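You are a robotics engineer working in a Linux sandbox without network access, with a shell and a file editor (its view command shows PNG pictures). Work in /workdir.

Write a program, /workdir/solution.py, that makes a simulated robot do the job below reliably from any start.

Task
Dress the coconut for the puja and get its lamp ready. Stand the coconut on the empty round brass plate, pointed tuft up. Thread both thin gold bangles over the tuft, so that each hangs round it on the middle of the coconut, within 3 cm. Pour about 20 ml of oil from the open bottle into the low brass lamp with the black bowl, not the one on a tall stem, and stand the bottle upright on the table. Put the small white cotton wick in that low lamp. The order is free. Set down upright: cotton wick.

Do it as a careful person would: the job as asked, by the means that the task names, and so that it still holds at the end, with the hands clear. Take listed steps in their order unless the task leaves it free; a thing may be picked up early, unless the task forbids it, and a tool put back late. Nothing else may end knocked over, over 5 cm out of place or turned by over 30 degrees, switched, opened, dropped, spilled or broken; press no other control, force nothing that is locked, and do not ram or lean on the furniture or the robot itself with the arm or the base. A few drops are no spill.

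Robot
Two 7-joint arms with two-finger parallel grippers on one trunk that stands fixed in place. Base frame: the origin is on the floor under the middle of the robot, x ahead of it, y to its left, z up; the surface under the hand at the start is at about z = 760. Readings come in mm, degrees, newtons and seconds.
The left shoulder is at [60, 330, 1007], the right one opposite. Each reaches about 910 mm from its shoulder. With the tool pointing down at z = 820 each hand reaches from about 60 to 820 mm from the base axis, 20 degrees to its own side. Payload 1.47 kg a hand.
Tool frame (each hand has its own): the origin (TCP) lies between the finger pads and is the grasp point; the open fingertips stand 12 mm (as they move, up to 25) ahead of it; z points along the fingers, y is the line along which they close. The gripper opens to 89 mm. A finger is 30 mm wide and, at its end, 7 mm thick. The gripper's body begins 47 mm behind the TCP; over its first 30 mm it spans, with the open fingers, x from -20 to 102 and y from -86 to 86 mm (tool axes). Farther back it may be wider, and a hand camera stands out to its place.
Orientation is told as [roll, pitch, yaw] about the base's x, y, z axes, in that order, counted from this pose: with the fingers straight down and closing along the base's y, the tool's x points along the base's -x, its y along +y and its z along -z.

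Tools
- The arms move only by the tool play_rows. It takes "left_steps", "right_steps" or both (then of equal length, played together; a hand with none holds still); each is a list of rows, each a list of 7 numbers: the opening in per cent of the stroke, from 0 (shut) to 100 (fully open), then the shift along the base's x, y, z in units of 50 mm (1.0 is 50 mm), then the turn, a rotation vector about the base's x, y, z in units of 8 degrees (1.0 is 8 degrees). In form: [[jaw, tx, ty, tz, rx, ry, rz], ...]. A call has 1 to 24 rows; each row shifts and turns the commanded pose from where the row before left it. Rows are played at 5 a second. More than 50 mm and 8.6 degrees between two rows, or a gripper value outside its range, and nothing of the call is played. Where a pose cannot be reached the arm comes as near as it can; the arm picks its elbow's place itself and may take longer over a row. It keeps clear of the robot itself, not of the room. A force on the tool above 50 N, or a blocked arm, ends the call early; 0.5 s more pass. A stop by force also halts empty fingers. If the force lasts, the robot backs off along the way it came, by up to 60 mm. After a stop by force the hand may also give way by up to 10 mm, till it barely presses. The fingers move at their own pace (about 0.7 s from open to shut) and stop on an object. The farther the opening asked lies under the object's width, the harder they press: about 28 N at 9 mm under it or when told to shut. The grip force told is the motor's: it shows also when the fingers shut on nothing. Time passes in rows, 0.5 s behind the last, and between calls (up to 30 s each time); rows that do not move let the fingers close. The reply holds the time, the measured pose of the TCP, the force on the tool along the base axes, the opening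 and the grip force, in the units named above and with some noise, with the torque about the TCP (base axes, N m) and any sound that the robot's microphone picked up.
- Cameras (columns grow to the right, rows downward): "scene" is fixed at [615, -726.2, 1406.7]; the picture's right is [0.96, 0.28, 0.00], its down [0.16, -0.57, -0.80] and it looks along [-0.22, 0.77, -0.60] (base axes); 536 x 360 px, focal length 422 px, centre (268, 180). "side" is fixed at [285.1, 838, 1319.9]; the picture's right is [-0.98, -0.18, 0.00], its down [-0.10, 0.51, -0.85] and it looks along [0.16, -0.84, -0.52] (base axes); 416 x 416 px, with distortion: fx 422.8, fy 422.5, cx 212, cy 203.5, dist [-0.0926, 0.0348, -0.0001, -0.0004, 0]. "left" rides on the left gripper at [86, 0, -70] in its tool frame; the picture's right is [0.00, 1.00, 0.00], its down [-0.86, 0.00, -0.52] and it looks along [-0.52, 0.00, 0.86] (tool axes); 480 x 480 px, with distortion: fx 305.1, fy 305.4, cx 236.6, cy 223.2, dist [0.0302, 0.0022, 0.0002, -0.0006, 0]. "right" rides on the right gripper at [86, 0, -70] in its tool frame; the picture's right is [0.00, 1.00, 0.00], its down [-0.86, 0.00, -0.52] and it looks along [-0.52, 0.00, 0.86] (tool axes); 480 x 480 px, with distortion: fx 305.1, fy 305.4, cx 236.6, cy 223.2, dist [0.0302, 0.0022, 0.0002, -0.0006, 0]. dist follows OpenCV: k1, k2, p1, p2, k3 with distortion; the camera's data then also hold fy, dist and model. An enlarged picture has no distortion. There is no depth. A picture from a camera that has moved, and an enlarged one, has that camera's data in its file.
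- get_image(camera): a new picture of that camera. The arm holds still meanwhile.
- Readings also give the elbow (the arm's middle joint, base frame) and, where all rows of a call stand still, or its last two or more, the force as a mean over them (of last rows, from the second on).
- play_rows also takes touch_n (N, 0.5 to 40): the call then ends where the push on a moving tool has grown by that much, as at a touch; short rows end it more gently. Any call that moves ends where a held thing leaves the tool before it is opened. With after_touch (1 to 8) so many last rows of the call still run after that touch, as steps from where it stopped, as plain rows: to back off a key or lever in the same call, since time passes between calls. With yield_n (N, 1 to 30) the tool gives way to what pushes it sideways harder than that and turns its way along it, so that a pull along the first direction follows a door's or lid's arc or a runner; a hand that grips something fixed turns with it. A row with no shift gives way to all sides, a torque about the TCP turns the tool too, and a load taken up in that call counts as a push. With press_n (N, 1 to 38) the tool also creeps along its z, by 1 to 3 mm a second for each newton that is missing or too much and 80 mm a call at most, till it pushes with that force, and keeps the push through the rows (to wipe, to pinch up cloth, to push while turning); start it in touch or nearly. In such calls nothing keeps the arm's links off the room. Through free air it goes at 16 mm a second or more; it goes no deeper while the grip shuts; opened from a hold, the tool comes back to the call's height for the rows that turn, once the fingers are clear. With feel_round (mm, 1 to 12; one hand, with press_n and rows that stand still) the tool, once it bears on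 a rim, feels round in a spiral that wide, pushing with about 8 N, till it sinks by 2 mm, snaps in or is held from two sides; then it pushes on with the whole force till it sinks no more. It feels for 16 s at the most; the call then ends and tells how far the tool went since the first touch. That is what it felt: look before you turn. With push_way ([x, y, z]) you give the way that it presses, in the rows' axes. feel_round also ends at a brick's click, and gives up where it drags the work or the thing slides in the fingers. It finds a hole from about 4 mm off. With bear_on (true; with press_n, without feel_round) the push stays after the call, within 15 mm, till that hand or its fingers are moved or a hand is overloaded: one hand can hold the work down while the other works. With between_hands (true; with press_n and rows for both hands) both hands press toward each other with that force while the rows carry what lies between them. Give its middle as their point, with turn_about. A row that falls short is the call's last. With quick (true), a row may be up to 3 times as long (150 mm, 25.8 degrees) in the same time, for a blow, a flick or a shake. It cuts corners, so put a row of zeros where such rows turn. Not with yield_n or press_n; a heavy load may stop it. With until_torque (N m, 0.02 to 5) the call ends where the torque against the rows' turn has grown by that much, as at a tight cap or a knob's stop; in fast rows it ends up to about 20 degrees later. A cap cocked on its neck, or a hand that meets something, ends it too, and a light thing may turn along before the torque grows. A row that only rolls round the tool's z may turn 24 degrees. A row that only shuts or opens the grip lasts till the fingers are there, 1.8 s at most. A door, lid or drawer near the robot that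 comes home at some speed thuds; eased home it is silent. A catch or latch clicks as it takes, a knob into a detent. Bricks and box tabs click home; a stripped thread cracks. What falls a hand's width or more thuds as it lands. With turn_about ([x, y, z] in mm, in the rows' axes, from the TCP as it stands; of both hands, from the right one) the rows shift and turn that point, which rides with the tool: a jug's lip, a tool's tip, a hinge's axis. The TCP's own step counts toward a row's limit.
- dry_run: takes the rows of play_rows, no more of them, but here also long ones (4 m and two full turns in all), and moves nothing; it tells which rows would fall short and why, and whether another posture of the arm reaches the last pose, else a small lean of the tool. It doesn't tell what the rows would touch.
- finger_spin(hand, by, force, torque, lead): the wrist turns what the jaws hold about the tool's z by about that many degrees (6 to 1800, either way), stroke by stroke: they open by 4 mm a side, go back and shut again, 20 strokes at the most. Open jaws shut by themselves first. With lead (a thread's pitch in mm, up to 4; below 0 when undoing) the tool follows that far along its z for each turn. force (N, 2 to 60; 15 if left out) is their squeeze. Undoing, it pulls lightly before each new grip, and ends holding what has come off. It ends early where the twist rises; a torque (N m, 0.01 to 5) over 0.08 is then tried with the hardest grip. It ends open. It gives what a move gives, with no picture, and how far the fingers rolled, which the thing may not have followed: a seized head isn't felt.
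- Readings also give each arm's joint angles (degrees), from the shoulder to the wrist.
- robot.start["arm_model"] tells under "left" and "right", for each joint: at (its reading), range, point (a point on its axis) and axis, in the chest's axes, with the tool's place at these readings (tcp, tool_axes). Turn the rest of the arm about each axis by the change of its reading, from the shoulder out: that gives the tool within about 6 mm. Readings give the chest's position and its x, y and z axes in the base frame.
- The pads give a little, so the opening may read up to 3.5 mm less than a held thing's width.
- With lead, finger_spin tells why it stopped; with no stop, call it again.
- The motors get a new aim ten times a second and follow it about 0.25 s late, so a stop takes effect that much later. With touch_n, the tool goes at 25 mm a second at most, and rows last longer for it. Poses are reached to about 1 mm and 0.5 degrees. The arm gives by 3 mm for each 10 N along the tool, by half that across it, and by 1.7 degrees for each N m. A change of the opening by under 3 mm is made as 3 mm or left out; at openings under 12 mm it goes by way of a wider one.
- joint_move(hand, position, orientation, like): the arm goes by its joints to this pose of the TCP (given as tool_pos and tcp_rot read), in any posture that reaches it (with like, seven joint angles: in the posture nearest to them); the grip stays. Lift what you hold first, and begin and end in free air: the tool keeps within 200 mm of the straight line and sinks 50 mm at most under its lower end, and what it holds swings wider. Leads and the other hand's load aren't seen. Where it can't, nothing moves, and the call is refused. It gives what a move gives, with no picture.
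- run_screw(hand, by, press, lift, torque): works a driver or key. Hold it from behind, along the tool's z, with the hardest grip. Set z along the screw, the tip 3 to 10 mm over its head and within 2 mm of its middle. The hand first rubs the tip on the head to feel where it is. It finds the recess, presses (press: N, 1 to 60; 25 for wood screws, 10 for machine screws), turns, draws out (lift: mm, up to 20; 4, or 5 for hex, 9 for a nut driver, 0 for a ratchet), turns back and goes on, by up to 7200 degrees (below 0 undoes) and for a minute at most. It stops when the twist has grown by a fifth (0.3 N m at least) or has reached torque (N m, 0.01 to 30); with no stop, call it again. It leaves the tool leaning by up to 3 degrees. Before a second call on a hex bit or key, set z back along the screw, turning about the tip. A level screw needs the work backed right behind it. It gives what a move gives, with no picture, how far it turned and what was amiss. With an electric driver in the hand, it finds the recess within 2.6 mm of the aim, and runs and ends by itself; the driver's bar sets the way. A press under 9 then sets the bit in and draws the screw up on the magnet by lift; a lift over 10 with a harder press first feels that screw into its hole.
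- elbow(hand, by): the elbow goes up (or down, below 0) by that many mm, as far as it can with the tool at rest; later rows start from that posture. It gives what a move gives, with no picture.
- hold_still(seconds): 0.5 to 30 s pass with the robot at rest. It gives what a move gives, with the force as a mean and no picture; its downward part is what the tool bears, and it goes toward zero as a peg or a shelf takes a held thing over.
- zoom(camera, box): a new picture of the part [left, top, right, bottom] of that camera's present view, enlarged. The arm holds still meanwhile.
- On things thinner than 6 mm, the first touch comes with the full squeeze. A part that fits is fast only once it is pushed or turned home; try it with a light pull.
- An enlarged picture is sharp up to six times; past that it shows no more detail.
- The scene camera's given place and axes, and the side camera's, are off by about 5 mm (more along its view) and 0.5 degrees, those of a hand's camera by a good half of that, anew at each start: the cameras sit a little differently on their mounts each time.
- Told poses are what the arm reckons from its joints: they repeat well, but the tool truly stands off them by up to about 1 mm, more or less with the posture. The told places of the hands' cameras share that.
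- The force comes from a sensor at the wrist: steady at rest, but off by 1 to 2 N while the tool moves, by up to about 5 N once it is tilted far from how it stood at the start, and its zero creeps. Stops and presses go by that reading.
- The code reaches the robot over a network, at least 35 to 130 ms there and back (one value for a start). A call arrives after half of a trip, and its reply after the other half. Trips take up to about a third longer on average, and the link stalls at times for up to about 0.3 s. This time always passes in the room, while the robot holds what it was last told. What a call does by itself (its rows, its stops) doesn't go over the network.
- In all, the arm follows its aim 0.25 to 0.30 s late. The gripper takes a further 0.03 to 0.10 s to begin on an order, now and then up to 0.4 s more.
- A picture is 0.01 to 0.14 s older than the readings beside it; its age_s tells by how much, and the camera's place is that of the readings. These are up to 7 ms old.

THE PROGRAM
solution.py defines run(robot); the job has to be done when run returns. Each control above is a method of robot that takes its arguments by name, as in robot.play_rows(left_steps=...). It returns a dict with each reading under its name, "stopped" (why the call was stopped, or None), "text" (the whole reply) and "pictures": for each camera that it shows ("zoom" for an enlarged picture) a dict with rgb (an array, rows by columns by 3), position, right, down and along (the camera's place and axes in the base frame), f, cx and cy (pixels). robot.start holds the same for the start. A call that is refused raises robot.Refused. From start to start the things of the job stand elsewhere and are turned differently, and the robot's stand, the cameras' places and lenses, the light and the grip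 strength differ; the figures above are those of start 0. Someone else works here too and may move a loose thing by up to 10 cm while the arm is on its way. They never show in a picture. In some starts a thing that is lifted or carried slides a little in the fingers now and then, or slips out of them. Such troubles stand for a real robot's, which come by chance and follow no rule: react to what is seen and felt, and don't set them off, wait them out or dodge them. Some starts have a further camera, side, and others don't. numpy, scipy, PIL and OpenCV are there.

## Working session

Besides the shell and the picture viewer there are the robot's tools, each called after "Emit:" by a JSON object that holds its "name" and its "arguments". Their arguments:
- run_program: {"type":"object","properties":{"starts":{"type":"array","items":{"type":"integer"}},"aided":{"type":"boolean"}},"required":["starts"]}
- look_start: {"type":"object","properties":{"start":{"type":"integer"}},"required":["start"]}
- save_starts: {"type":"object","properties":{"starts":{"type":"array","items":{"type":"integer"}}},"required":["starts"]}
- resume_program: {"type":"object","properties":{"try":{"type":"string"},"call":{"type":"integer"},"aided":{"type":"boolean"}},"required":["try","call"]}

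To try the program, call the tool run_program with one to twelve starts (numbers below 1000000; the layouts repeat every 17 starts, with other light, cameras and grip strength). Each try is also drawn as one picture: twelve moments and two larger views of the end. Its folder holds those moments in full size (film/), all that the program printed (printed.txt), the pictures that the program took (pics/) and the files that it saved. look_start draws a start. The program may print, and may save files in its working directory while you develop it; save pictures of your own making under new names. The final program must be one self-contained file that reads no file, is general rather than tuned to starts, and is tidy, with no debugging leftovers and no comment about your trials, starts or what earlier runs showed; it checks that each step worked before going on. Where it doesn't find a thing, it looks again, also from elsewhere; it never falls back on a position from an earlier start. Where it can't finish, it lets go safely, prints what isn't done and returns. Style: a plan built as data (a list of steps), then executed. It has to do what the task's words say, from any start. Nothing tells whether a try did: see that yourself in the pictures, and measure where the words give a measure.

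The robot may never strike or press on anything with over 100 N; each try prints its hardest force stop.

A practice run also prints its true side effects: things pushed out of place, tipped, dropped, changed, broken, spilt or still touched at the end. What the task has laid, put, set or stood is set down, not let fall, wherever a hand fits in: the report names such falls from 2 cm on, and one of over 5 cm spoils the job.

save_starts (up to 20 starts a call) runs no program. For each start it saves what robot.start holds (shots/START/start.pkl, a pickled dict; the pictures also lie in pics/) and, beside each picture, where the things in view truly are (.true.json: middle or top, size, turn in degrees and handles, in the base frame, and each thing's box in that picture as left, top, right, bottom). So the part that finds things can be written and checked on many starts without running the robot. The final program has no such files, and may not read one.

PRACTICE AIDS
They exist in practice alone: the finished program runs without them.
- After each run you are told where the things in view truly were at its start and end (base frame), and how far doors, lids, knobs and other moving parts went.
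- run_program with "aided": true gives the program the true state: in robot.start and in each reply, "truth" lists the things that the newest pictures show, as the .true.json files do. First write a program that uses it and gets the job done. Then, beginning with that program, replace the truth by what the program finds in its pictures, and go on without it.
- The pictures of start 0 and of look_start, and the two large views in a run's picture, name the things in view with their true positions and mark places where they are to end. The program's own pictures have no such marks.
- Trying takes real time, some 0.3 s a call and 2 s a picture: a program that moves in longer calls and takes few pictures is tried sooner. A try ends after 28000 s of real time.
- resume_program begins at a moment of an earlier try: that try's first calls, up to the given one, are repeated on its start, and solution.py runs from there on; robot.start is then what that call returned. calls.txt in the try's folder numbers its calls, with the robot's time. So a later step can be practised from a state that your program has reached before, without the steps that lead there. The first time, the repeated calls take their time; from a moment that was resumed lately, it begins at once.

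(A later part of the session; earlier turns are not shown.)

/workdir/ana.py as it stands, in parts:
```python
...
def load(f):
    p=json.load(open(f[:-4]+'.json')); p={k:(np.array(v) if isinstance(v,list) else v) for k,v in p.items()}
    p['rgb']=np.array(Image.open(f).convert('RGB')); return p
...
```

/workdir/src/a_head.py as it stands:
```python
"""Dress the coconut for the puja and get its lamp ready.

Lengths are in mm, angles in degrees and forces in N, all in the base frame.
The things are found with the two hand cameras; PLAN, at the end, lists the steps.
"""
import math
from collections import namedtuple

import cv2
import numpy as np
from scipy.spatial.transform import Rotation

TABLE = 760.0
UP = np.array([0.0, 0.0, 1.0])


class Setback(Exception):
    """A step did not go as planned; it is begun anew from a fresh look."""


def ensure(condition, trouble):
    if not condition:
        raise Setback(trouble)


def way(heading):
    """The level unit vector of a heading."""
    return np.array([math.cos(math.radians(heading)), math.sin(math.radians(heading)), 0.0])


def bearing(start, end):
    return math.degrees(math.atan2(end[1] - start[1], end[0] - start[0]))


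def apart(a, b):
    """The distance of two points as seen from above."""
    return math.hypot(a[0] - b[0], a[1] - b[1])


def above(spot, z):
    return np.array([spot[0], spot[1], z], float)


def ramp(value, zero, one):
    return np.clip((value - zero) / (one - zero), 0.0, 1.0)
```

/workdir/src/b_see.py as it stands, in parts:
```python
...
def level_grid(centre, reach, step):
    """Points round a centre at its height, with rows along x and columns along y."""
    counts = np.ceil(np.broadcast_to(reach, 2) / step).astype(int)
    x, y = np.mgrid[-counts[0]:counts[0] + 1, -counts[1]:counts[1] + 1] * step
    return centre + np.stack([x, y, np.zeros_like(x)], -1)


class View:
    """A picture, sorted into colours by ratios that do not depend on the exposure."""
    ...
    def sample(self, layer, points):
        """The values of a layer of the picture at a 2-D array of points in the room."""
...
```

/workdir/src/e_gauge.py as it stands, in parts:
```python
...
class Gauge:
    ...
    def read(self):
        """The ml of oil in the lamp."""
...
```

```bash
cd /workdir && cat src/f_job.py
```

```text
# ---------------------------------------------------------------- the job

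# Places to see the table from, as (x, y to the hand's own side, z, tilt); the hands rest at the first.
LOOKOUTS = [(400, 280, 1250, 37), (520, 480, 1180, 28), (520, 150, 1180, 28), (400, 330, 1110, 28)]

OIL_ML = 20.0
BOTTLE_TILT, BOTTLE_GRIP, BOTTLE_TOP, BOTTLE_MOUTH = 65, 72, 148, 12.6
CRADLE_TILT, CRADLE_HEIGHT = 52, 45
CRADLE_CORNER = np.array([15.0, 0.0, 12.0])   # between the upper corners of the open fingertips
CRADLE_WIDE, CRADLE_NEAR, CRADLE_FORCE = 56, 33, 10
PLATE_FLOOR, LAMP_FLOOR = 4, 22
WICK_GRIP = 37                                # the tool's height over the foot of the wick it holds
BANGLE_SEAT = 114                             # how high on the coconut a bangle comes to rest

HUNG_BANGLE = Mark(BANGLE_SEAT + 2, "brass", (32, 35), "brass", [(23, 28), (39, 44)], 0.15)
LAMP_WICK = MARKS["wick"]._replace(foil="white", least=0.35)


class Job:
    def __init__(self, robot):
        self.body = Body(robot)
        self.scene = Scene()

    # ------------------------------------------------ looking

    def withdraw(self, lookout=LOOKOUTS[0]):
        x, y, z, tilt = lookout
        self.body.travel({hand: Pose.placing(CAMERA, np.array([x, hand.side * y, z]), 0, tilt)
                          for hand in self.body.hands})
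        for hand in self.body.hands:
            if hand.opening < STROKE:
                self.body.grip(hand, STROKE)

    def survey(self, *needed):
        """Look over the table, from further places until the needed things are seen."""
        views = []
        for lookout in LOOKOUTS:
            self.withdraw(lookout)
            views += [self.body.look(hand) for hand in self.body.hands]
            missing = set(needed) - self.scene.survey(views)
            if not missing:
                break
        if len(views) > 2:
            self.withdraw()
        ensure(not missing, f"could not find the {' and the '.join(sorted(missing))}")

    def confirm(self, view, kind, slack, mark=None):
        """The exact place of a thing that should still be where it was last seen."""
        known = self.scene[kind]
        found = view.find(mark or MARKS[kind], known, slack + 4)
        dbg('confirm', kind, known.round(1), found[:1])
        ensure(found and apart(found[0].at, known) < slack, f"the {kind} is not where it was")
        self.scene.note(kind, found[0].at)
        return found[0].at

    def from_above(self, hand, spot):
        """An enlarged view from straight over a place on the table."""
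        self.body.travel({hand: Pose.placing(CAMERA, above(spot, TABLE + 345), hand.facing(spot), 22)})
        return self.body.look_closely(hand, spot + 40 * UP, 125)

    def inspect(self, hand, kind):
        return self.confirm(self.from_above(hand, self.scene[kind]), kind, 22)

    def roomiest(self, hand, at, opening, but):
        """The pose, fingers down, that leaves a hand the most room at a point."""
        def cost(pose):
            return (self.scene.crowding([pose, pose.shifted(50 * UP)], opening, but)
                    + abs(pose.heading - hand.facing(at)) / 60)
        best = min((Pose(at, hand.facing(at) + turn, 0) for turn in range(-150, 151, 10)), key=cost)
        dbg('roomiest', hand.name, best, round(cost(best), 1))
        return best

    def close_in(self, hand, kind, pose):
        """Come down over a small thing with the fingers open, looking at it on the way."""
        self.body.travel({hand: pose.at_height(HIGH)})
        place = self.confirm(self.body.look_closely(hand, self.scene[kind], 75), kind, 15)
        self.body.move({hand: pose._replace(at=above(place, TABLE + 75))}, speed=25)
        return self.confirm(self.body.look_closely(hand, place, 60), kind, 8)

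    # ------------------------------------------------ the oil

    def pour_oil(self):
        self.survey("bottle", "lamp")
        body, hand = self.body, self.body.nearest(self.scene["lamp"])
        watcher = body.other(hand)
        lamp, bottle = self.inspect(hand, "lamp"), self.inspect(hand, "bottle")
        grasp, heading = self.plan_pour(hand, bottle, lamp)
        body.travel({hand: self.before(grasp).at_height(HIGH), watcher: Gauge.stand(watcher, lamp)})
        body.move({hand: self.before(grasp)}, speed=25)
        self.confirm(body.look(hand), "bottle", 14)
        try:
            body.move({hand: grasp}, speed=10, touch_n=5)
            self.confirm(body.look(hand), "bottle", 12)
            empty = body.forces(1.0)[hand]
            ensure(42 < body.grip(hand, 0) < 54, "the fingers did not close on the bottle")
            try:
                body.move({hand: grasp.shifted(12 * UP)}, speed=6)
                weight = (empty - body.forces(1.5)[hand])[2]
                dbg('weight', weight)
                ensure(weight > 0.3, "the bottle did not lift")
                self.empty_into_lamp(hand, Gauge(body, watcher, lamp), grasp, heading, weight)
            finally:
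                self.stand_bottle(hand, grasp)
        finally:
            body.grip(hand, STROKE)
            body.move({hand: self.before(hand.pose)}, speed=15)
        self.inspect(hand, "bottle")

    @staticmethod
    def before(grasp):
        return grasp.shifted(40 * UP - 85 * way(grasp.heading))

    @staticmethod
    def lip_in_hand(grasp, foot):
        """The pouring edge of an upright bottle that stands at `foot`, in the tool frame."""
        return grasp.axes.T @ (foot + BOTTLE_TOP * UP + BOTTLE_MOUTH * way(grasp.heading) - grasp.at)

    @staticmethod
    def tipped(lip, lamp, heading, angle):
        """The pose that tips the bottle by an angle, its lip as low over the lamp as its body allows."""
        back = np.interp(angle, [0, 30, 60], [60, 30, 8])
        height = np.interp(angle, [0, 30, 60, 75, 90, 105], [208, 165, 112, 85, 68, 64])
        return Pose.placing(lip, lamp - back * way(heading) + height * UP, heading, BOTTLE_TILT - angle)

    def plan_pour(self, hand, bottle, lamp):
        """The grasp and the heading to pour along; both come from the side, where the wrist turns freely."""
        turns = [-hand.side * turn for turn in range(45, 121, 15)]
        grasps = [Pose(bottle + BOTTLE_GRIP * UP - 5 * way(heading), heading, BOTTLE_TILT)
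                  for heading in hand.facing(bottle) + np.array(turns)]
        lip = self.lip_in_hand(grasps[0], bottle)
        pours = [[self.tipped(lip, lamp, hand.facing(lamp) + turn, angle) for angle in (0, 30, 60, 80, 100)]
                 for turn in turns]

        def cost(poses, spot, but):
            return (3 * self.scene.crowding(poses, STROKE, but) + max(strain(hand, pose) for pose in poses)
                    + abs(abs(poses[0].heading - hand.facing(spot)) - 60) / 10)

        options = [(cost([grasp, self.before(grasp)], bottle, ["bottle"]), grasp) for grasp in grasps]
        ways = [(cost(poses, lamp, ["bottle", "lamp"]), poses) for poses in pours]
        pairs = sorted(((a + b, grasp, poses) for a, grasp in options for b, poses in ways), key=lambda pair: pair[0])
        for total, grasp, poses in pairs[:12]:
            dbg('pour plan', round(total, 1), grasp, poses[0].heading)
            before = self.before(grasp)
            if self.body.reaches({hand: [before.at_height(HIGH), before, grasp, grasp.shifted(60 * UP), *poses]}):
                return grasp, poses[0].heading
        raise Setback("found no way to hold the bottle over the lamp")

    def bottle_in_hand(self, hand, upright, camera):
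        """The bottle's lip in the tool frame, from its collar as seen by the camera that stood at `upright`."""
        view = self.body.look(hand)
        view.camera = camera
        foot = upright.at + 5 * way(upright.heading) - BOTTLE_GRIP * UP
        found = [seen for slid in range(-6, 27, 2) for seen in view.find(MARKS["bottle"], foot - slid * UP, 14)[:1]]
        ensure(found, "the bottle has shifted in the fingers")
        best = max(found, key=lambda seen: seen.score)
        dbg('in hand', round(best.score, 2), (best.at - foot).round(1))
        return self.lip_in_hand(upright, best.at)

    def empty_into_lamp(self, hand, gauge, grasp, heading, weight):
        body, lamp, upright = self.body, self.scene["lamp"], hand.pose
        camera = body.look(hand).camera
        lip = self.bottle_in_hand(hand, upright, camera)
        angle = 0.0

        def tip(to, spin):
            nonlocal angle
            count = max(1, math.ceil(abs(to - angle) / spin))
            path = [self.tipped(lip, lamp, heading, angle + (to - angle) * share) for share in eased(count)]
            try:
                body.follow({hand: path})
            finally:
                angle = BOTTLE_TILT - hand.pose.tilt

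        body.move({hand: grasp.shifted(60 * UP)}, speed=15)
        body.move({hand: self.tipped(lip, lamp, heading, 0)}, speed=25, spin=6)
        try:
            tip(50, 3.5)
            lip = self.bottle_in_hand(hand, upright, camera)
            brink = min(84.0, 82 - 18 * (weight - 1.0))
            for _ in range(4):
                poured = gauge.read()
                dbg('poured', poured, brink)
                if poured > OIL_ML - 2.5:
                    return
                tip(brink, 2)
                flow, clock = 0.0, body.readings["t"]
                while poured + 0.9 * flow < OIL_ML and angle < 104:
                    wanted = np.clip((OIL_ML - poured) / 6, 0.7, 1.6)
                    tip(angle + np.clip(0.6 * (wanted - flow) / wanted, -1.0, 0.6 if poured == 0 else 0.4), 2)
                    level = max(poured, gauge.read())
                    flow = 0.35 * flow + 0.65 * (level - poured) / (body.readings["t"] - clock)
                    poured, clock = level, body.readings["t"]
                    dbg('pour', clock, round(angle, 2), round(poured, 1), round(flow, 2))
                brink = angle - 2
                tip(angle - 12, 6)
                body.forces(2.0)
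            raise Setback("the bottle gives too little oil")
        finally:
            tip(0, 3.5)

    def stand_bottle(self, hand, grasp):
        """Put the bottle back where it stood, down to a touch."""
        body = self.body
        if hand.pose.at[2] > grasp.at[2] + 30:
            body.move({hand: grasp.shifted(60 * UP)}, speed=25, spin=6)
            body.move({hand: grasp.shifted(30 * UP)}, speed=12)
        body.feel_down(hand, hand.pose.at[2] - grasp.at[2] + 6, speed=2)

    # ------------------------------------------------ the coconut

    def cradle(self, foot, axis, radius):
        """Both open hands round a coconut at `foot`, their fingertips at a radius from its axis."""
        poses = {}
        for hand in self.body.hands:
            heading = axis - 90 - 90 * hand.side
            corner = foot + CRADLE_HEIGHT * UP - radius * way(heading)
            poses[hand] = Pose.placing(CRADLE_CORNER, corner, heading, CRADLE_TILT)
        return poses

    def plan_cradle(self, start, end):
        """The line along which the hands hold the coconut between them."""
        def cost(axis):
            stands = [self.cradle(foot, axis, radius) for foot in (start, end) for radius in (CRADLE_WIDE, 24)]
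            return abs(axis - 90) / 10 + sum(
                2 * self.scene.crowding([stand[hand] for stand in stands], STROKE, ["coconut", "plate"])
                + max(strain(hand, stand[hand]) for stand in stands) / 3 for hand in self.body.hands)
        dbg('cradle', [(axis, round(cost(axis), 1)) for axis in range(50, 131, 10)])
        return min(range(50, 131, 5), key=cost)

    def stands_upright(self, view, coconut):
        """Seen from above, the fibres of an upright coconut run out from its axis like spokes."""
        radius = np.arange(12, 40, 0.5)
        spokes = np.array([way(turn) for turn in np.arange(0, 360, 1.0)])
        height = np.interp(radius, [12, 30, 45], [140, 114, 80])
        husk = view.sample(view.green, coconut + radius[:, None, None] * spokes + height[:, None, None] * UP)
        across, along = (np.abs(np.diff(husk, axis=axis)).mean() for axis in (1, 0))
        dbg('spokes', across / along)
        return across > 1.4 * along

    def stand_coconut(self):
        self.survey("coconut", "plate")
        body = self.body
        hand = body.nearest(self.scene["coconut"])
        plate = self.inspect(hand, "plate")
        view = self.from_above(hand, self.scene["coconut"])
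        coconut = self.confirm(view, "coconut", 22)
        ensure(self.stands_upright(view, coconut), "the coconut is not upright")
        if apart(coconut, plate) < 25:
            return
        axis = self.plan_cradle(coconut, plate + PLATE_FLOOR * UP)
        over = (HIGH - TABLE - CRADLE_HEIGHT + 5) * UP
        for hand, pose in sorted(self.cradle(coconut + over, axis, CRADLE_WIDE + 15).items(),
                                 key=lambda item: item[0] is not hand):
            body.travel({hand: pose})
        body.move(self.cradle(coconut + 115 * UP, axis, CRADLE_WIDE), speed=20)
        coconut = np.mean([self.confirm(body.look(hand), "coconut", 20) for hand in body.hands], axis=0)
        foot = coconut + (PLATE_FLOOR * UP if apart(coconut, plate) < 60 else 0)
        try:
            body.move(self.cradle(foot, axis, CRADLE_WIDE), speed=10, touch_n=5)
            self.carry_coconut(foot, axis)
        finally:
            for hand in body.hands:
                hand.take_stand()
            body.move({hand: hand.pose.shifted(-32 * way(hand.pose.heading)) for hand in body.hands}, speed=8)
            body.move({hand: hand.pose.at_height(HIGH) for hand in body.hands}, speed=25)
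        self.survey("coconut", "plate")
        view = self.from_above(body.nearest(self.scene["coconut"]), self.scene["coconut"])
        coconut = self.confirm(view, "coconut", 22)
        ensure(self.stands_upright(view, coconut), "the coconut is not upright")
        ensure(apart(coconut, self.confirm(view, "plate", 22)) < 25, "the coconut is not on the middle of the plate")

    def carry_coconut(self, foot, axis):
        """Take the coconut between the open hands, carry it low to the plate and let the plate take its weight."""
        body, radius = self.body, CRADLE_NEAR
        empty = body.forces(0.5)

        def bearing_on_hands():
            """The squeeze between the hands and the weight that they carry."""
            pushes = {hand: hand.read("wrist_force") - empty[hand] for hand in body.hands}
            dbg('cradle', radius, [(hand.read('tool_pos'), p.round(1)) for hand, p in pushes.items()])
            return (sum(hand.side * push @ way(axis) for hand, push in pushes.items()) / 2,
                    -sum(push[2] for push in pushes.values()))

        body.move(self.cradle(foot, axis, radius), speed=6)
        while bearing_on_hands()[0] < CRADLE_FORCE:
            radius -= 1.5
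            ensure(radius > 12, "the hands did not close on the coconut")
            body.move(self.cradle(foot, axis, radius), speed=2)
        lift, resting = 36, foot
        try:
            body.move(self.cradle(foot + lift * UP, axis, radius), speed=7)
            ensure(bearing_on_hands()[1] > 3, "the coconut did not lift")
            for _ in range(3):
                plate = self.scene["plate"]
                body.move(self.cradle(plate + lift * UP, axis, radius), speed=18)
                ensure(bearing_on_hands()[1] > 3, "the coconut slipped from the hands")
                if self.plate_under_hands():
                    resting = self.scene["plate"] + PLATE_FLOOR * UP
                    break
            ensure(resting is not foot, "lost sight of the plate")
        finally:
            height = 16
            body.move(self.cradle(above(resting, foot[2] + lift), axis, radius), speed=18)
            body.move(self.cradle(resting + height * UP, axis, radius), speed=6)
            while bearing_on_hands()[1] > 0.8 and height > -12:
                height -= 2
                body.move(self.cradle(resting + height * UP, axis, radius), speed=2)

    def plate_under_hands(self):
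        """Whether the plate, mostly hidden by the coconut, is still in its place; if not, notes where it is."""
        known = self.scene["plate"]
        found = [seen for hand in self.body.hands
                 for seen in self.body.look(hand).find(MARKS["plate"]._replace(least=0.1), known, 115, 1.0)[:1]]
        dbg('plate under', known, found)
        if not found:
            return False
        seen = max(found, key=lambda seen: seen.score)
        if apart(seen.at, known) < 12:
            return True
        self.scene.note("plate", seen.at)
        return False

    # ------------------------------------------------ the bangles

    def thread_bangle(self):
        self.survey("coconut", "bangle")
        body, hand = self.body, self.body.nearest(self.scene["bangle"])
        view = self.from_above(hand, self.scene["coconut"])
        coconut = self.confirm(view, "coconut", 22)
        ensure(self.stands_upright(view, coconut), "the coconut is not upright")
        pose = self.roomiest(hand, above(self.scene["bangle"], TABLE + fingertips(STROKE)), STROKE, ["bangle"])
        bangle = self.close_in(hand, "bangle", pose)
        body.move({hand: pose._replace(at=above(bangle, pose.at[2] + 16))}, speed=15)
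        ensure(body.feel_down(hand, 24) and hand.pose.at[2] < pose.at[2] + 2.5, "the fingers did not reach the table")
        dbg('table', hand.pose.at)
        # The fingertips advance as they close; the hand gives way so that they just brush the table.
        for rise, opening in ((3.5, 78), (3.5, 0)):
            body.move({hand: hand.pose.shifted(rise * UP)})
            width = body.grip(hand, opening)
        pick = hand.pose
        try:
            ensure(62 < width < 72, "the fingers did not close on the bangle")
            body.move({hand: pick.shifted(15 * UP)}, speed=6)
            body.travel({hand: Pose(above(coconut, HIGH), hand.facing(coconut), 0)}, speed=35)
            self.confirm(body.look(hand), "coconut", 22, MARKS["coconut"]._replace(least=0.2))
            ensure(hand.read("width") > 62, "the bangle slipped from the fingers")
            seat = TABLE + PLATE_FLOOR + BANGLE_SEAT + fingertips(width)
            body.move({hand: hand.pose.at_height(seat + 22)}, speed=10, touch_n=4)
            touched = body.feel_down(hand, 36, force=2)
            dbg('seat', hand.pose.at, seat)
            ensure(touched, "the bangle did not meet the coconut")
        except Setback:
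            if hand.read("width") > 62:
                body.travel({hand: pick.shifted(25 * UP)})
                body.feel_down(hand, 28)
            raise
        finally:
            body.grip(hand, STROKE)
        hung = self.from_above(hand, coconut).find(HUNG_BANGLE, coconut, 20)
        dbg('hung', hung)
        ensure(hung, "the bangle is not round the tuft")

    # ------------------------------------------------ the wick

    def handover_spot(self):
        """A bare place on the table that both hands reach, on the way from the wick to the lamp."""
        scene = self.scene

        def distance(place):
            return np.linalg.norm(scene.cells[..., :2] - place[:2], axis=-1)

        cost = distance(scene["wick"]) + 0.5 * distance(scene["lamp"]) + 40 * np.maximum(55 - scene.bare, 0)
        for hand in self.body.hands:
            cost += 10 * np.maximum(distance(hand.shoulder) - 590, 0)
        for place in scene.things["coconut"] + scene.things["bottle"] + scene.things["lamp"]:
            cost += 10 * np.maximum(160 - distance(place), 0)
        return scene.cells[np.unravel_index(cost.argmin(), cost.shape)]

    def wick_upright(self, hand, foot, mark):
        """Whether the wick is at this place and, seen from above, shows no stem beside its bulb."""
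        self.body.travel({hand: Pose.placing(CAMERA, above(foot, TABLE + 320), hand.facing(foot), 22)})
        view = self.body.look_closely(hand, foot, 50)
        found = view.find(mark, foot, 25)
        if not found:
            return False
        grid = level_grid(found[0].at + 8 * UP, 24, 0.5)
        radius = np.linalg.norm(grid - grid[48, 48], axis=-1)
        stem = view.sample(view.colours["white"], grid)[(radius > 12) & (radius < 22)].sum() * 0.25
        dbg('wick', found[0], 'stem', stem)
        return stem < 10

    def carry_wick(self, hand, foot, onto=None):
        """Take the wick by its stem and stand it at `foot`, which is on the thing `onto` or on the table."""
        body = self.body
        body.grip(hand, 32)
        pick = self.roomiest(hand, self.scene["wick"] + WICK_GRIP * UP, 32, ["wick"])
        pick = pick._replace(at=self.close_in(hand, "wick", pick) + WICK_GRIP * UP)
        body.move({hand: pick}, speed=8, touch_n=4)
        width = body.grip(hand, 0)
        dbg('wick width', width)
        goal = self.roomiest(hand, foot + WICK_GRIP * UP, 20, ["wick", onto])
        try:
            ensure(1.0 < width < 7, "the fingers did not close on the wick")
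            self.carry_low(hand, goal)
            if onto:
                place = self.confirm(body.look(hand), onto, 16, MARKS[onto]._replace(least=0.2))
                goal = goal._replace(at=above(place, goal.at[2]))
            ensure(hand.read("width") > 1.0, "the wick slipped from the fingers")
        except Setback:
            goal = pick
            if hand.read("width") > 1.0:
                self.carry_low(hand, goal)
            raise
        finally:
            if hand.read("width") > 1.0:
                body.move({hand: goal.shifted(12 * UP)}, speed=12)
                touched = body.feel_down(hand, 16, speed=1, force=1.5)
                dbg('wick down', touched, hand.pose.at, goal.at)
            body.grip(hand, 20)
            body.move({hand: hand.pose.shifted(30 * UP)}, speed=8)
        return above(goal.at, foot[2])

    def carry_low(self, hand, goal):
        """Bring the wick over a goal, no higher than the things on the way require."""
        bulb = (0, 0, WICK_GRIP - 8, 9)
        for z in np.arange(max(hand.pose.at[2], goal.at[2]) + 15, HIGH + 25, 10):
            path = [hand.pose.toward(goal, share).at_height(z) for share in np.linspace(0, 1, 30)]
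            if self.scene.crowding(path, 5, ["wick"], bulb) < 2:
                break
        dbg('carry at', z)
        self.body.move({hand: path[0]}, speed=15)
        self.body.move({hand: path[-1]}, speed=30)

    def place_wick(self):
        self.survey("wick", "lamp")
        hand = self.body.nearest(self.scene["lamp"])
        if apart(hand.shoulder, self.scene["wick"]) > 650:
            self.carry_wick(self.body.other(hand), self.handover_spot())
            self.survey("wick", "lamp")
        lamp = self.inspect(hand, "lamp")
        foot = self.carry_wick(hand, lamp + LAMP_FLOOR * UP, "lamp")
        ensure(self.wick_upright(hand, foot, LAMP_WICK), "the wick does not stand in the lamp")
```

```bash
cd /workdir; ls; ls runs; cat ana.py v/rep.py /tmp/t1.py
```

```text
__pycache__
ana.py
build.py
lib.py
pics
runs
shots
solution.py
src
start0
v
002_start10
003_start0
004_start0
005_start0
006_start0
006_start3
007_start3
007_start5
007_start8
008_start1
008_start3
009_start1
009_start3
010_start1
010_start3
011_start0
011_start1
011_start12
011_start2
011_start5
011_start6
011_start8
011_start9
012_start0
012_start1
012_start8
import json,glob,numpy as np,cv2
from PIL import Image
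def load(f):
    p=json.load(open(f[:-4]+'.json')); p={k:(np.array(v) if isinstance(v,list) else v) for k,v in p.items()}
    p['rgb']=np.array(Image.open(f).convert('RGB')); return p
def project(p,X):
    d=np.asarray(X,float)-p['position']; z=d@p['along']; x=d@p['right']/z; y=d@p['down']/z
    if p.get('dist') is not None:
        k1,k2,p1,p2,k3=p['dist']; r2=x*x+y*y; g=1+k1*r2+k2*r2*r2+k3*r2**3
        x,y=x*g+2*p1*x*y+p2*(r2+2*x*x),y*g+p1*(r2+2*y*y)+2*p2*x*y
    return np.stack([p['cx']+p['f']*x,p['cy']+p.get('fy',p['f'])*y],-1)
def sample(p,X,img=None):
    uv=project(p,X).astype(np.float32); sh=uv.shape[:-1]; uv=uv.reshape(sh[0],-1,2)
    im=(p['rgb'] if img is None else img).astype(np.float32)
    o=cv2.remap(im,uv[...,0],uv[...,1],cv2.INTER_LINEAR); return o.reshape(sh+im.shape[2:])
def ray(p,u,v):
    d=p['along']+p['right']*(u-p['cx'])/p['f']+p['down']*(v-p['cy'])/p['f']; return d
import glob,re,sys,numpy as np
from ana import load
def pairs(run,prefix):
    """(picture file, log line) for log lines that start with prefix"""
    files=sorted((f for f in glob.glob(run+'/pics/*.png') if '/000_' not in f),key=lambda f:int(f.split('/')[-1].split('_')[0])); k=-1
    for l in open(run+'/log.txt'):
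        if re.match(r'\s+#\d+ (zoom|get_image)',l): k+=1
        if l.startswith(prefix) and k<len(files): yield files[k],l.strip()
from ana import *
import sys,time
exec(open('src/a_head.py').read()+open('src/b_see.py').read())
NM={'plate':'brass flower plate','lamp':'kubera lamp','bottle':'lamp oil bottle','coconut':'coconut','bangle':'gold bangle','wick':'cotton wick'}
def truth(s):
    T={}
    for f in glob.glob(f'shots/{s}/pics/*.true.json'):
        for t in json.load(open(f))['things']:
            c=t.get('centre',t.get('top')); T.setdefault(t['name'],{})[(round(c[0]),round(c[1]))]=np.array(c)
    return {k:list(T[v].values()) for k,v in NM.items()}
if __name__=='__main__':
  for s in (0,1,2,5,6,8,9,12):
    T=truth(s); o=[]
    for h in('left','right'):
        V=View(load(sorted(glob.glob(f'runs/011_start{s}/pics/*_{h}.png'))[1]))
        for k,m in MARKS.items():
            for g in V.find(m._replace(least=m.least*.6),np.array([560,0,760.]),(240,650),1.5):
                d=min(apart(g.at,t) for t in T[k]); o.append(f"{h[0]}:{k[:4]} {g.score:.2f}/{d:.0f}" if d<15 else f"[{h[0]}:{k[:4]} {g.score:.2f} @{g.at[0]:.0f},{g.at[1]:.0f}]")
    print(s,' '.join(o)); o=[]
    for h,ks in(('right',('bottle','lamp','bangle')),('left',('coconut','plate','wick'))):
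        for k,f in zip(ks,sorted(glob.glob(f'runs/011_start{s}/pics/*_{h}.png'))[2:]):
            t=min(T[k],key=lambda t:t[1]); V=View(load(f)); t0=time.time(); G=V.find(MARKS[k],above(t,760),120,.5 if k!='plate' else 1)
            g=(G+[Sighting(0,t)])[0]; e=g.at-t; o.append(f"{k[:4]} {g.score:.2f} ({e[0]:.1f},{e[1]:.1f}){len(G) if len(G)>1 else ''}")
    print('    close',' '.join(o),round(time.time()-t0,2))
```

View /workdir/runs/012_start0/film.png

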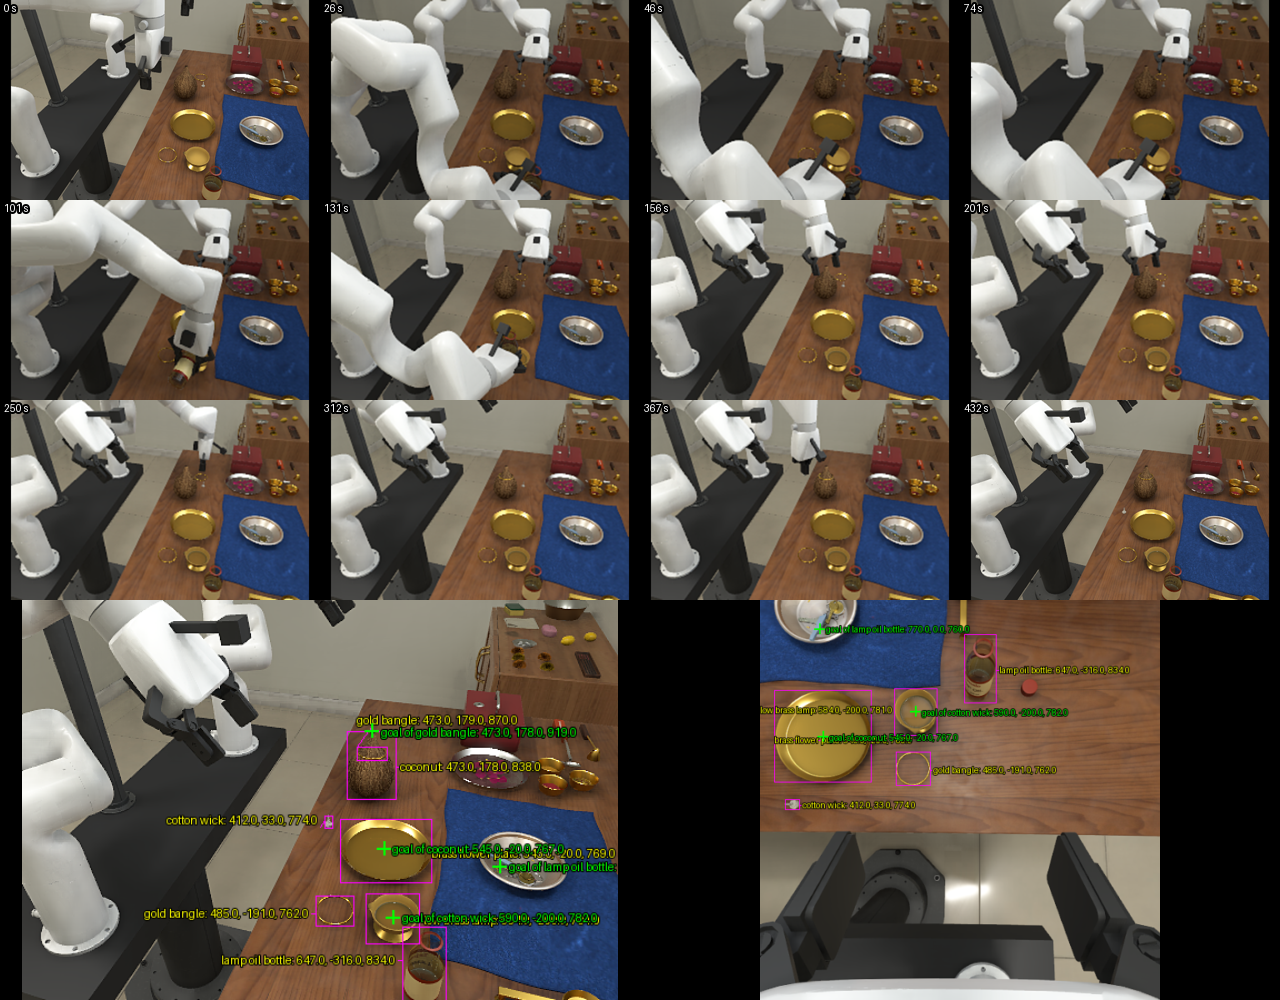

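```bash
cd /workdir && ls runs/012_start0 runs/012_start0/pics | grep -v json | tr '\n' ' '; grep -v "^    " runs/012_start0/log.txt | cut -c1-220 | head -150
```

```text
runs/012_start0: calls.txt film film.png log.txt pics printed.txt solution.py  runs/012_start0/pics: 000_left.png 000_right.png 000_scene.png 000_side.png 004_left.png 005_right.png 008_zoom.png 010_zoom.png 016_right.png 019_right.png 025_left.png 026_right.png 028_zoom.png 030_zoom.png 037_right.png 040_right.png 046_left.png 047_right.png 049_zoom.png 051_zoom.png 058_right.png 061_right.png 067_zoom.png 068_right.png 069_right.png 074_right.png 075_zoom.png 078_zoom.png 081_zoom.png 083_zoom.png 085_zoom.png 087_zoom.png 089_zoom.png 091_zoom.png 093_zoom.png 096_zoom.png 098_zoom.png 100_zoom.png 102_zoom.png 104_zoom.png 106_zoom.png 108_zoom.png 111_zoom.png 113_zoom.png 115_zoom.png 117_zoom.png 119_zoom.png 121_zoom.png 123_zoom.png 125_zoom.png 128_zoom.png 130_zoom.png 132_zoom.png 135_zoom.png 147_zoom.png 150_left.png 151_right.png 154_zoom.png 156_zoom.png 161_left.png 164_left.png 165_right.png 168_zoom.png 170_zoom.png 175_left.png 178_left.png 179_right.png 182_zoom.png 184_zoom.png 189_left.png 192_left.png 193_right.png 196_zoom.png 198_zoom.png 203_left.png 206_left.png 207_right.png 209_zoom.png 211_zoom.png 214_zoom.png 225_left.png 231_zoom.png 234_left.png 235_right.png 237_zoom.png 239_left.png 240_right.png 242_zoom.png 245_left.png 246_right.png 248_zoom.png 250_left.png 251_right.png 253_zoom.png 256_left.png 257_right.png 259_zoom.png 261_left.png 262_right.png 264_left.png 265_right.png 270_zoom.png 272_zoom.png 276_left.png 277_right.png 279_left.png 280_right.png 285_zoom.png 287_zoom.png 300_left.png 301_right.png 304_left.png 305_right.png 308_zoom.png 310_left.png 311_right.png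 313_left.png 314_right.png 317_zoom.png 319_left.png 320_right.png 323_left.png 324_right.png 327_zoom.png 329_left.png 330_right.png 332_left.png 333_right.png 336_zoom.png plate [(0.76, [548.0, -15.0]), (0.87, [543.0, -26.0])]
lamp [(0.66, [586.0, -204.0])]
bottle [(0.5, [644.0, -318.0])]
coconut [(0.7, [478.0, 177.0])]
bangle [(0.83, [528.0, 374.0]), (0.59, [484.0, -194.0])]
wick [(0.99, [550.0, 290.0])]
edge 365.0
confirm lamp [ 586.5 -204.   760. ] [Sighting(score=0.903234601020813, at=array([ 587.5, -201.5,  760. ]))]
confirm bottle [ 643.5 -318.   760. ] [Sighting(score=0.6222907304763794, at=array([ 645.5, -317. ,  760. ]))]
pour plan 0.0 Pose(at=array([ 643.1, -321.4,  832. ]), heading=61.27194324667407, tilt=65) 73.69070688266817
dry {}
confirm bottle [ 645.5 -317.   760. ] [Sighting(score=0.47046607732772827, at=array([ 643. , -321.5,  760. ]))]
confirm bottle [ 643.  -321.5  760. ] []
SETBACK pour the oil and stand the bottle back the bottle is not where it was
plate [(0.77, [548.0, -15.0]), (0.87, [543.0, -26.0])]
lamp [(0.67, [585.0, -204.0])]
bottle [(0.48, [644.0, -318.0])]
coconut [(0.68, [478.0, 177.0])]
bangle [(0.83, [528.0, 374.0]), (0.63, [484.0, -194.0])]
wick [(0.99, [550.0, 290.0])]
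edge 365.0
confirm lamp [ 585. -204.  760.] [Sighting(score=0.902995228767395, at=array([ 587.5, -201. ,  760. ]))]
confirm bottle [ 643.5 -318.   760. ] [Sighting(score=0.6599283218383789, at=array([ 645.5, -317. ,  760. ]))]
pour plan 0.0 Pose(at=array([ 643.1, -321.4,  832. ]), heading=61.27194324667407, tilt=65) 73.74196223952876
dry {}
confirm bottle [ 645.5 -317.   760. ] [Sighting(score=0.5295361280441284, at=array([ 643.5, -320. ,  760. ]))]
confirm bottle [ 643.5 -320.   760. ] []
SETBACK pour the oil and stand the bottle back the bottle is not where it was
plate [(0.78, [548.0, -15.0]), (0.86, [544.0, -26.0])]
lamp [(0.67, [586.0, -204.0])]
bottle [(0.53, [644.0, -318.0])]
coconut [(0.69, [478.0, 177.0])]
bangle [(0.81, [528.0, 374.0]), (0.61, [484.0, -194.0])]
wick [(0.99, [550.0, 290.0])]
edge 365.0
confirm lamp [ 586.5 -204.   760. ] [Sighting(score=0.9060249924659729, at=array([ 588., -201.,  760.]))]
confirm bottle [ 643.5 -318.   760. ] [Sighting(score=0.6993625164031982, at=array([ 645.5, -317.5,  760. ]))]
pour plan 0.0 Pose(at=array([ 643.1, -321.9,  832. ]), heading=61.22303750888905, tilt=65) 73.72944169067655
dry {}
confirm bottle [ 645.5 -317.5  760. ] [Sighting(score=0.6114540100097656, at=array([ 644.5, -319. ,  760. ]))]
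confirm bottle [ 644.5 -319.   760. ] [Sighting(score=0.3244108557701111, at=array([ 645. , -317.5,  760. ]))]
weight 0.9400000000000001
rim [Sighting(score=0.30328238010406494, at=array([ 593. , -198.8,  760. ]))]
in hand 0.89 [ 1.5  4.  -6. ]
in hand 0.86 [ 1.5  4.  -6. ]
rim [Sighting(score=0.27370238304138184, at=array([ 593. , -198.8,  760. ]))]
rise 0.016 45.5
poured 0.0 83.08
rim [Sighting(score=0.2873415946960449, at=array([ 593. , -198.8,  760. ]))]
rise 0.01 46.2
pour 100.6 83.68 0.0 0.0
rim [Sighting(score=0.2866435647010803, at=array([ 593. , -198.8,  760. ]))]
rise 0.007 46.2
pour 101.5 84.28 0.0 0.0
rim [Sighting(score=0.2831189036369324, at=array([ 593. , -198.8,  760. ]))]
rise 0.008 44.7
pour 102.3 84.88 0.0 0.0
rim [Sighting(score=0.28605127334594727, at=array([ 593. , -198.8,  760. ]))]
rise 0.011 45.5
pour 103.2 85.48 0.0 0.0
rim [Sighting(score=0.2858736515045166, at=array([ 593. , -198.8,  760. ]))]
rise 0.013 46.2
pour 104.0 86.08 0.0 0.0
rim [Sighting(score=0.2864433526992798, at=array([ 593. , -198.8,  760. ]))]
rise 0.009 44.7
pour 104.9 86.68 0.0 0.0
rim [Sighting(score=0.28771817684173584, at=array([ 593. , -198.8,  760. ]))]
rise 0.009 46.2
pour 105.7 87.28 0.0 0.0
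rim [Sighting(score=0.2846792936325073, at=array([ 593. , -198.8,  760. ]))]
rise 0.012 46.2
pour 106.6 87.88 0.0 0.0
rim [Sighting(score=0.2867274880409241, at=array([ 593. , -198.8,  760. ]))]
rise 0.017 0.4
pour 107.4 88.48 0.0 0.0
rim [Sighting(score=0.2795403003692627, at=array([ 593. , -198.8,  760. ]))]
rise 0.01 46.2
pour 108.3 89.08 0.0 0.0
rim [Sighting(score=0.27565741539001465, at=array([ 593. , -198.8,  760. ]))]
rise 0.042 2.2
pour 109.2 89.68 2.2 1.59
rim [Sighting(score=0.2748366594314575, at=array([ 593. , -198.8,  760. ]))]
rise 0.115 3.0
pour 110.0 89.68 3.0 1.21
rim [Sighting(score=0.2840796709060669, at=array([ 593. , -198.8,  760. ]))]
rise 0.103 8.1
pour 110.9 89.83 8.1 4.12
rim [Sighting(score=0.2865983843803406, at=array([ 593. , -198.8,  760. ]))]
rise 0.117 11.4
pour 111.9 88.89 11.4 3.56
rim [Sighting(score=0.28656911849975586, at=array([ 593. , -198.8,  760. ]))]
rise 0.125 12.4
pour 112.8 88.0 12.4 1.98
rim [Sighting(score=0.2884877324104309, at=array([ 593. , -198.8,  760. ]))]
rise 0.135 12.4
pour 113.7 87.66 12.4 0.69
rim [Sighting(score=0.28806954622268677, at=array([ 593. , -198.8,  760. ]))]
rise 0.137 12.4
pour 114.5 87.93 12.4 0.24
rim [Sighting(score=0.2883666157722473, at=array([ 593. , -198.8,  760. ]))]
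rise 0.123 12.4
pour 115.4 88.33 12.4 0.08
rim [Sighting(score=0.28554582595825195, at=array([ 593. , -198.8,  760. ]))]
rise 0.126 12.4
pour 116.2 88.73 12.4 0.03
rim [Sighting(score=0.28606706857681274, at=array([ 593. , -198.8,  760. ]))]
rise 0.136 12.4
pour 117.1 89.13 12.4 0.01
rim [Sighting(score=0.27467596530914307, at=array([ 593. , -198.8,  760. ]))]
rise 0.149 12.4
pour 117.9 89.53 12.4 0.0
rim [Sighting(score=0.2894793748855591, at=array([ 593. , -198.8,  760. ]))]
rise 0.151 12.9
pour 118.8 89.93 12.9 0.37
rim [Sighting(score=0.27892428636550903, at=array([ 593. , -198.8,  760. ]))]
rise 0.174 13.4
pour 119.6 90.33 13.4 0.54
rim [Sighting(score=0.27909165620803833, at=array([ 593. , -198.8,  760. ]))]
rise 0.151 16.5
pour 120.5 90.64 16.5 2.39
rim [Sighting(score=0.2882636785507202, at=array([ 593. , -198.8,  760. ]))]
rise 0.179 18.0
pour 121.3 89.64 18.0 2.08
rim [Sighting(score=0.277484655380249, at=array([ 593. , -198.8,  760. ]))]
rise 0.163 19.5
pour 122.2 88.64 19.5 1.83
rim [Sighting(score=0.27753520011901855, at=array([ 593. , -198.8,  760. ]))]
rise 0.289 22.6
poured 22.621782956844726 86.6363985339908
confirm bottle [ 645.  -317.5  760. ] [Sighting(score=0.7632323503494263, at=array([ 645.5, -317. ,  760. ]))]
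plate [(0.81, [548.0, -15.0]), (0.86, [544.0, -26.0])]
lamp []
bottle [(0.53, [644.0, -318.0])]
coconut [(0.69, [478.0, 177.0])]
bangle [(0.81, [528.0, 374.0]), (0.61, [484.0, -194.0])]
wick [(0.99, [550.0, 290.0])]
edge 365.0
confirm plate [544.5 -25.5 760. ] [Sighting(score=0.9454654455184937, at=array([548.5, -18.5, 760. ]))]
confirm coconut [478.5 177.  760. ] [Sighting(score=0.6676226854324341, at=array([475., 179., 760.]))]
spokes 2.8718162
cradle [(50, 21.4), (60, 3.0), (70, 2.0), (80, 3.2), (90, 18.7), (100, 37.7), (110, 41.6), (120, 36.1), (130, 46.6)]
confirm coconut [475. 179. 760.] []
SETBACK stand the coconut on the plate the coconut is not where it was
plate [(0.81, [548.0, -15.0]), (0.86, [544.0, -26.0])]
lamp []
bottle [(0.53, [644.0, -318.0])]
coconut [(0.69, [478.0, 177.0])]
bangle [(0.79, [528.0, 374.0]), (0.6, [484.0, -194.0])]
wick [(0.99, [550.0, 290.0])]
edge 365.0
```

```bash
cd /workdir && cat > /tmp/c1.py <<'E'
import sys; sys.path.insert(0,'/workdir')
from ana import *
exec(open('src/a_head.py').read()+open('src/b_see.py').read())
tiles=[]
for run,lamp in (('012_start0',(590,-200)),('012_start1',None),('012_start8',None)):
    import re
    if lamp is None:
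        l=[x for x in open(f'runs/{run}/log.txt') if x.startswith('rim')][0]
        lamp=[float(v) for v in re.findall(r'-?\d+\.\d*',l.split('array')[1])[:2]]
    fs=sorted(glob.glob(f'runs/{run}/pics/*_right.png'))
    sv=[f for f in fs if abs(load(f)['position'][2]-1250)<5]
    row=[]
    for f in (sv[0],sv[-1]):
        p=load(f); V=View(p); g=level_grid(np.array([*lamp,803.]),75,0.5)[::-1,::-1]
        row+= [sample(p,g).astype(np.uint8), np.repeat((255*V.sample(V.colours['brass'],g)).astype(np.uint8)[...,None],3,2)]
    tiles.append(np.hstack(row))
Image.fromarray(np.vstack(tiles)).save('/tmp/o.png')
E
python3 /tmp/c1.py
```

```text
(no output)
```

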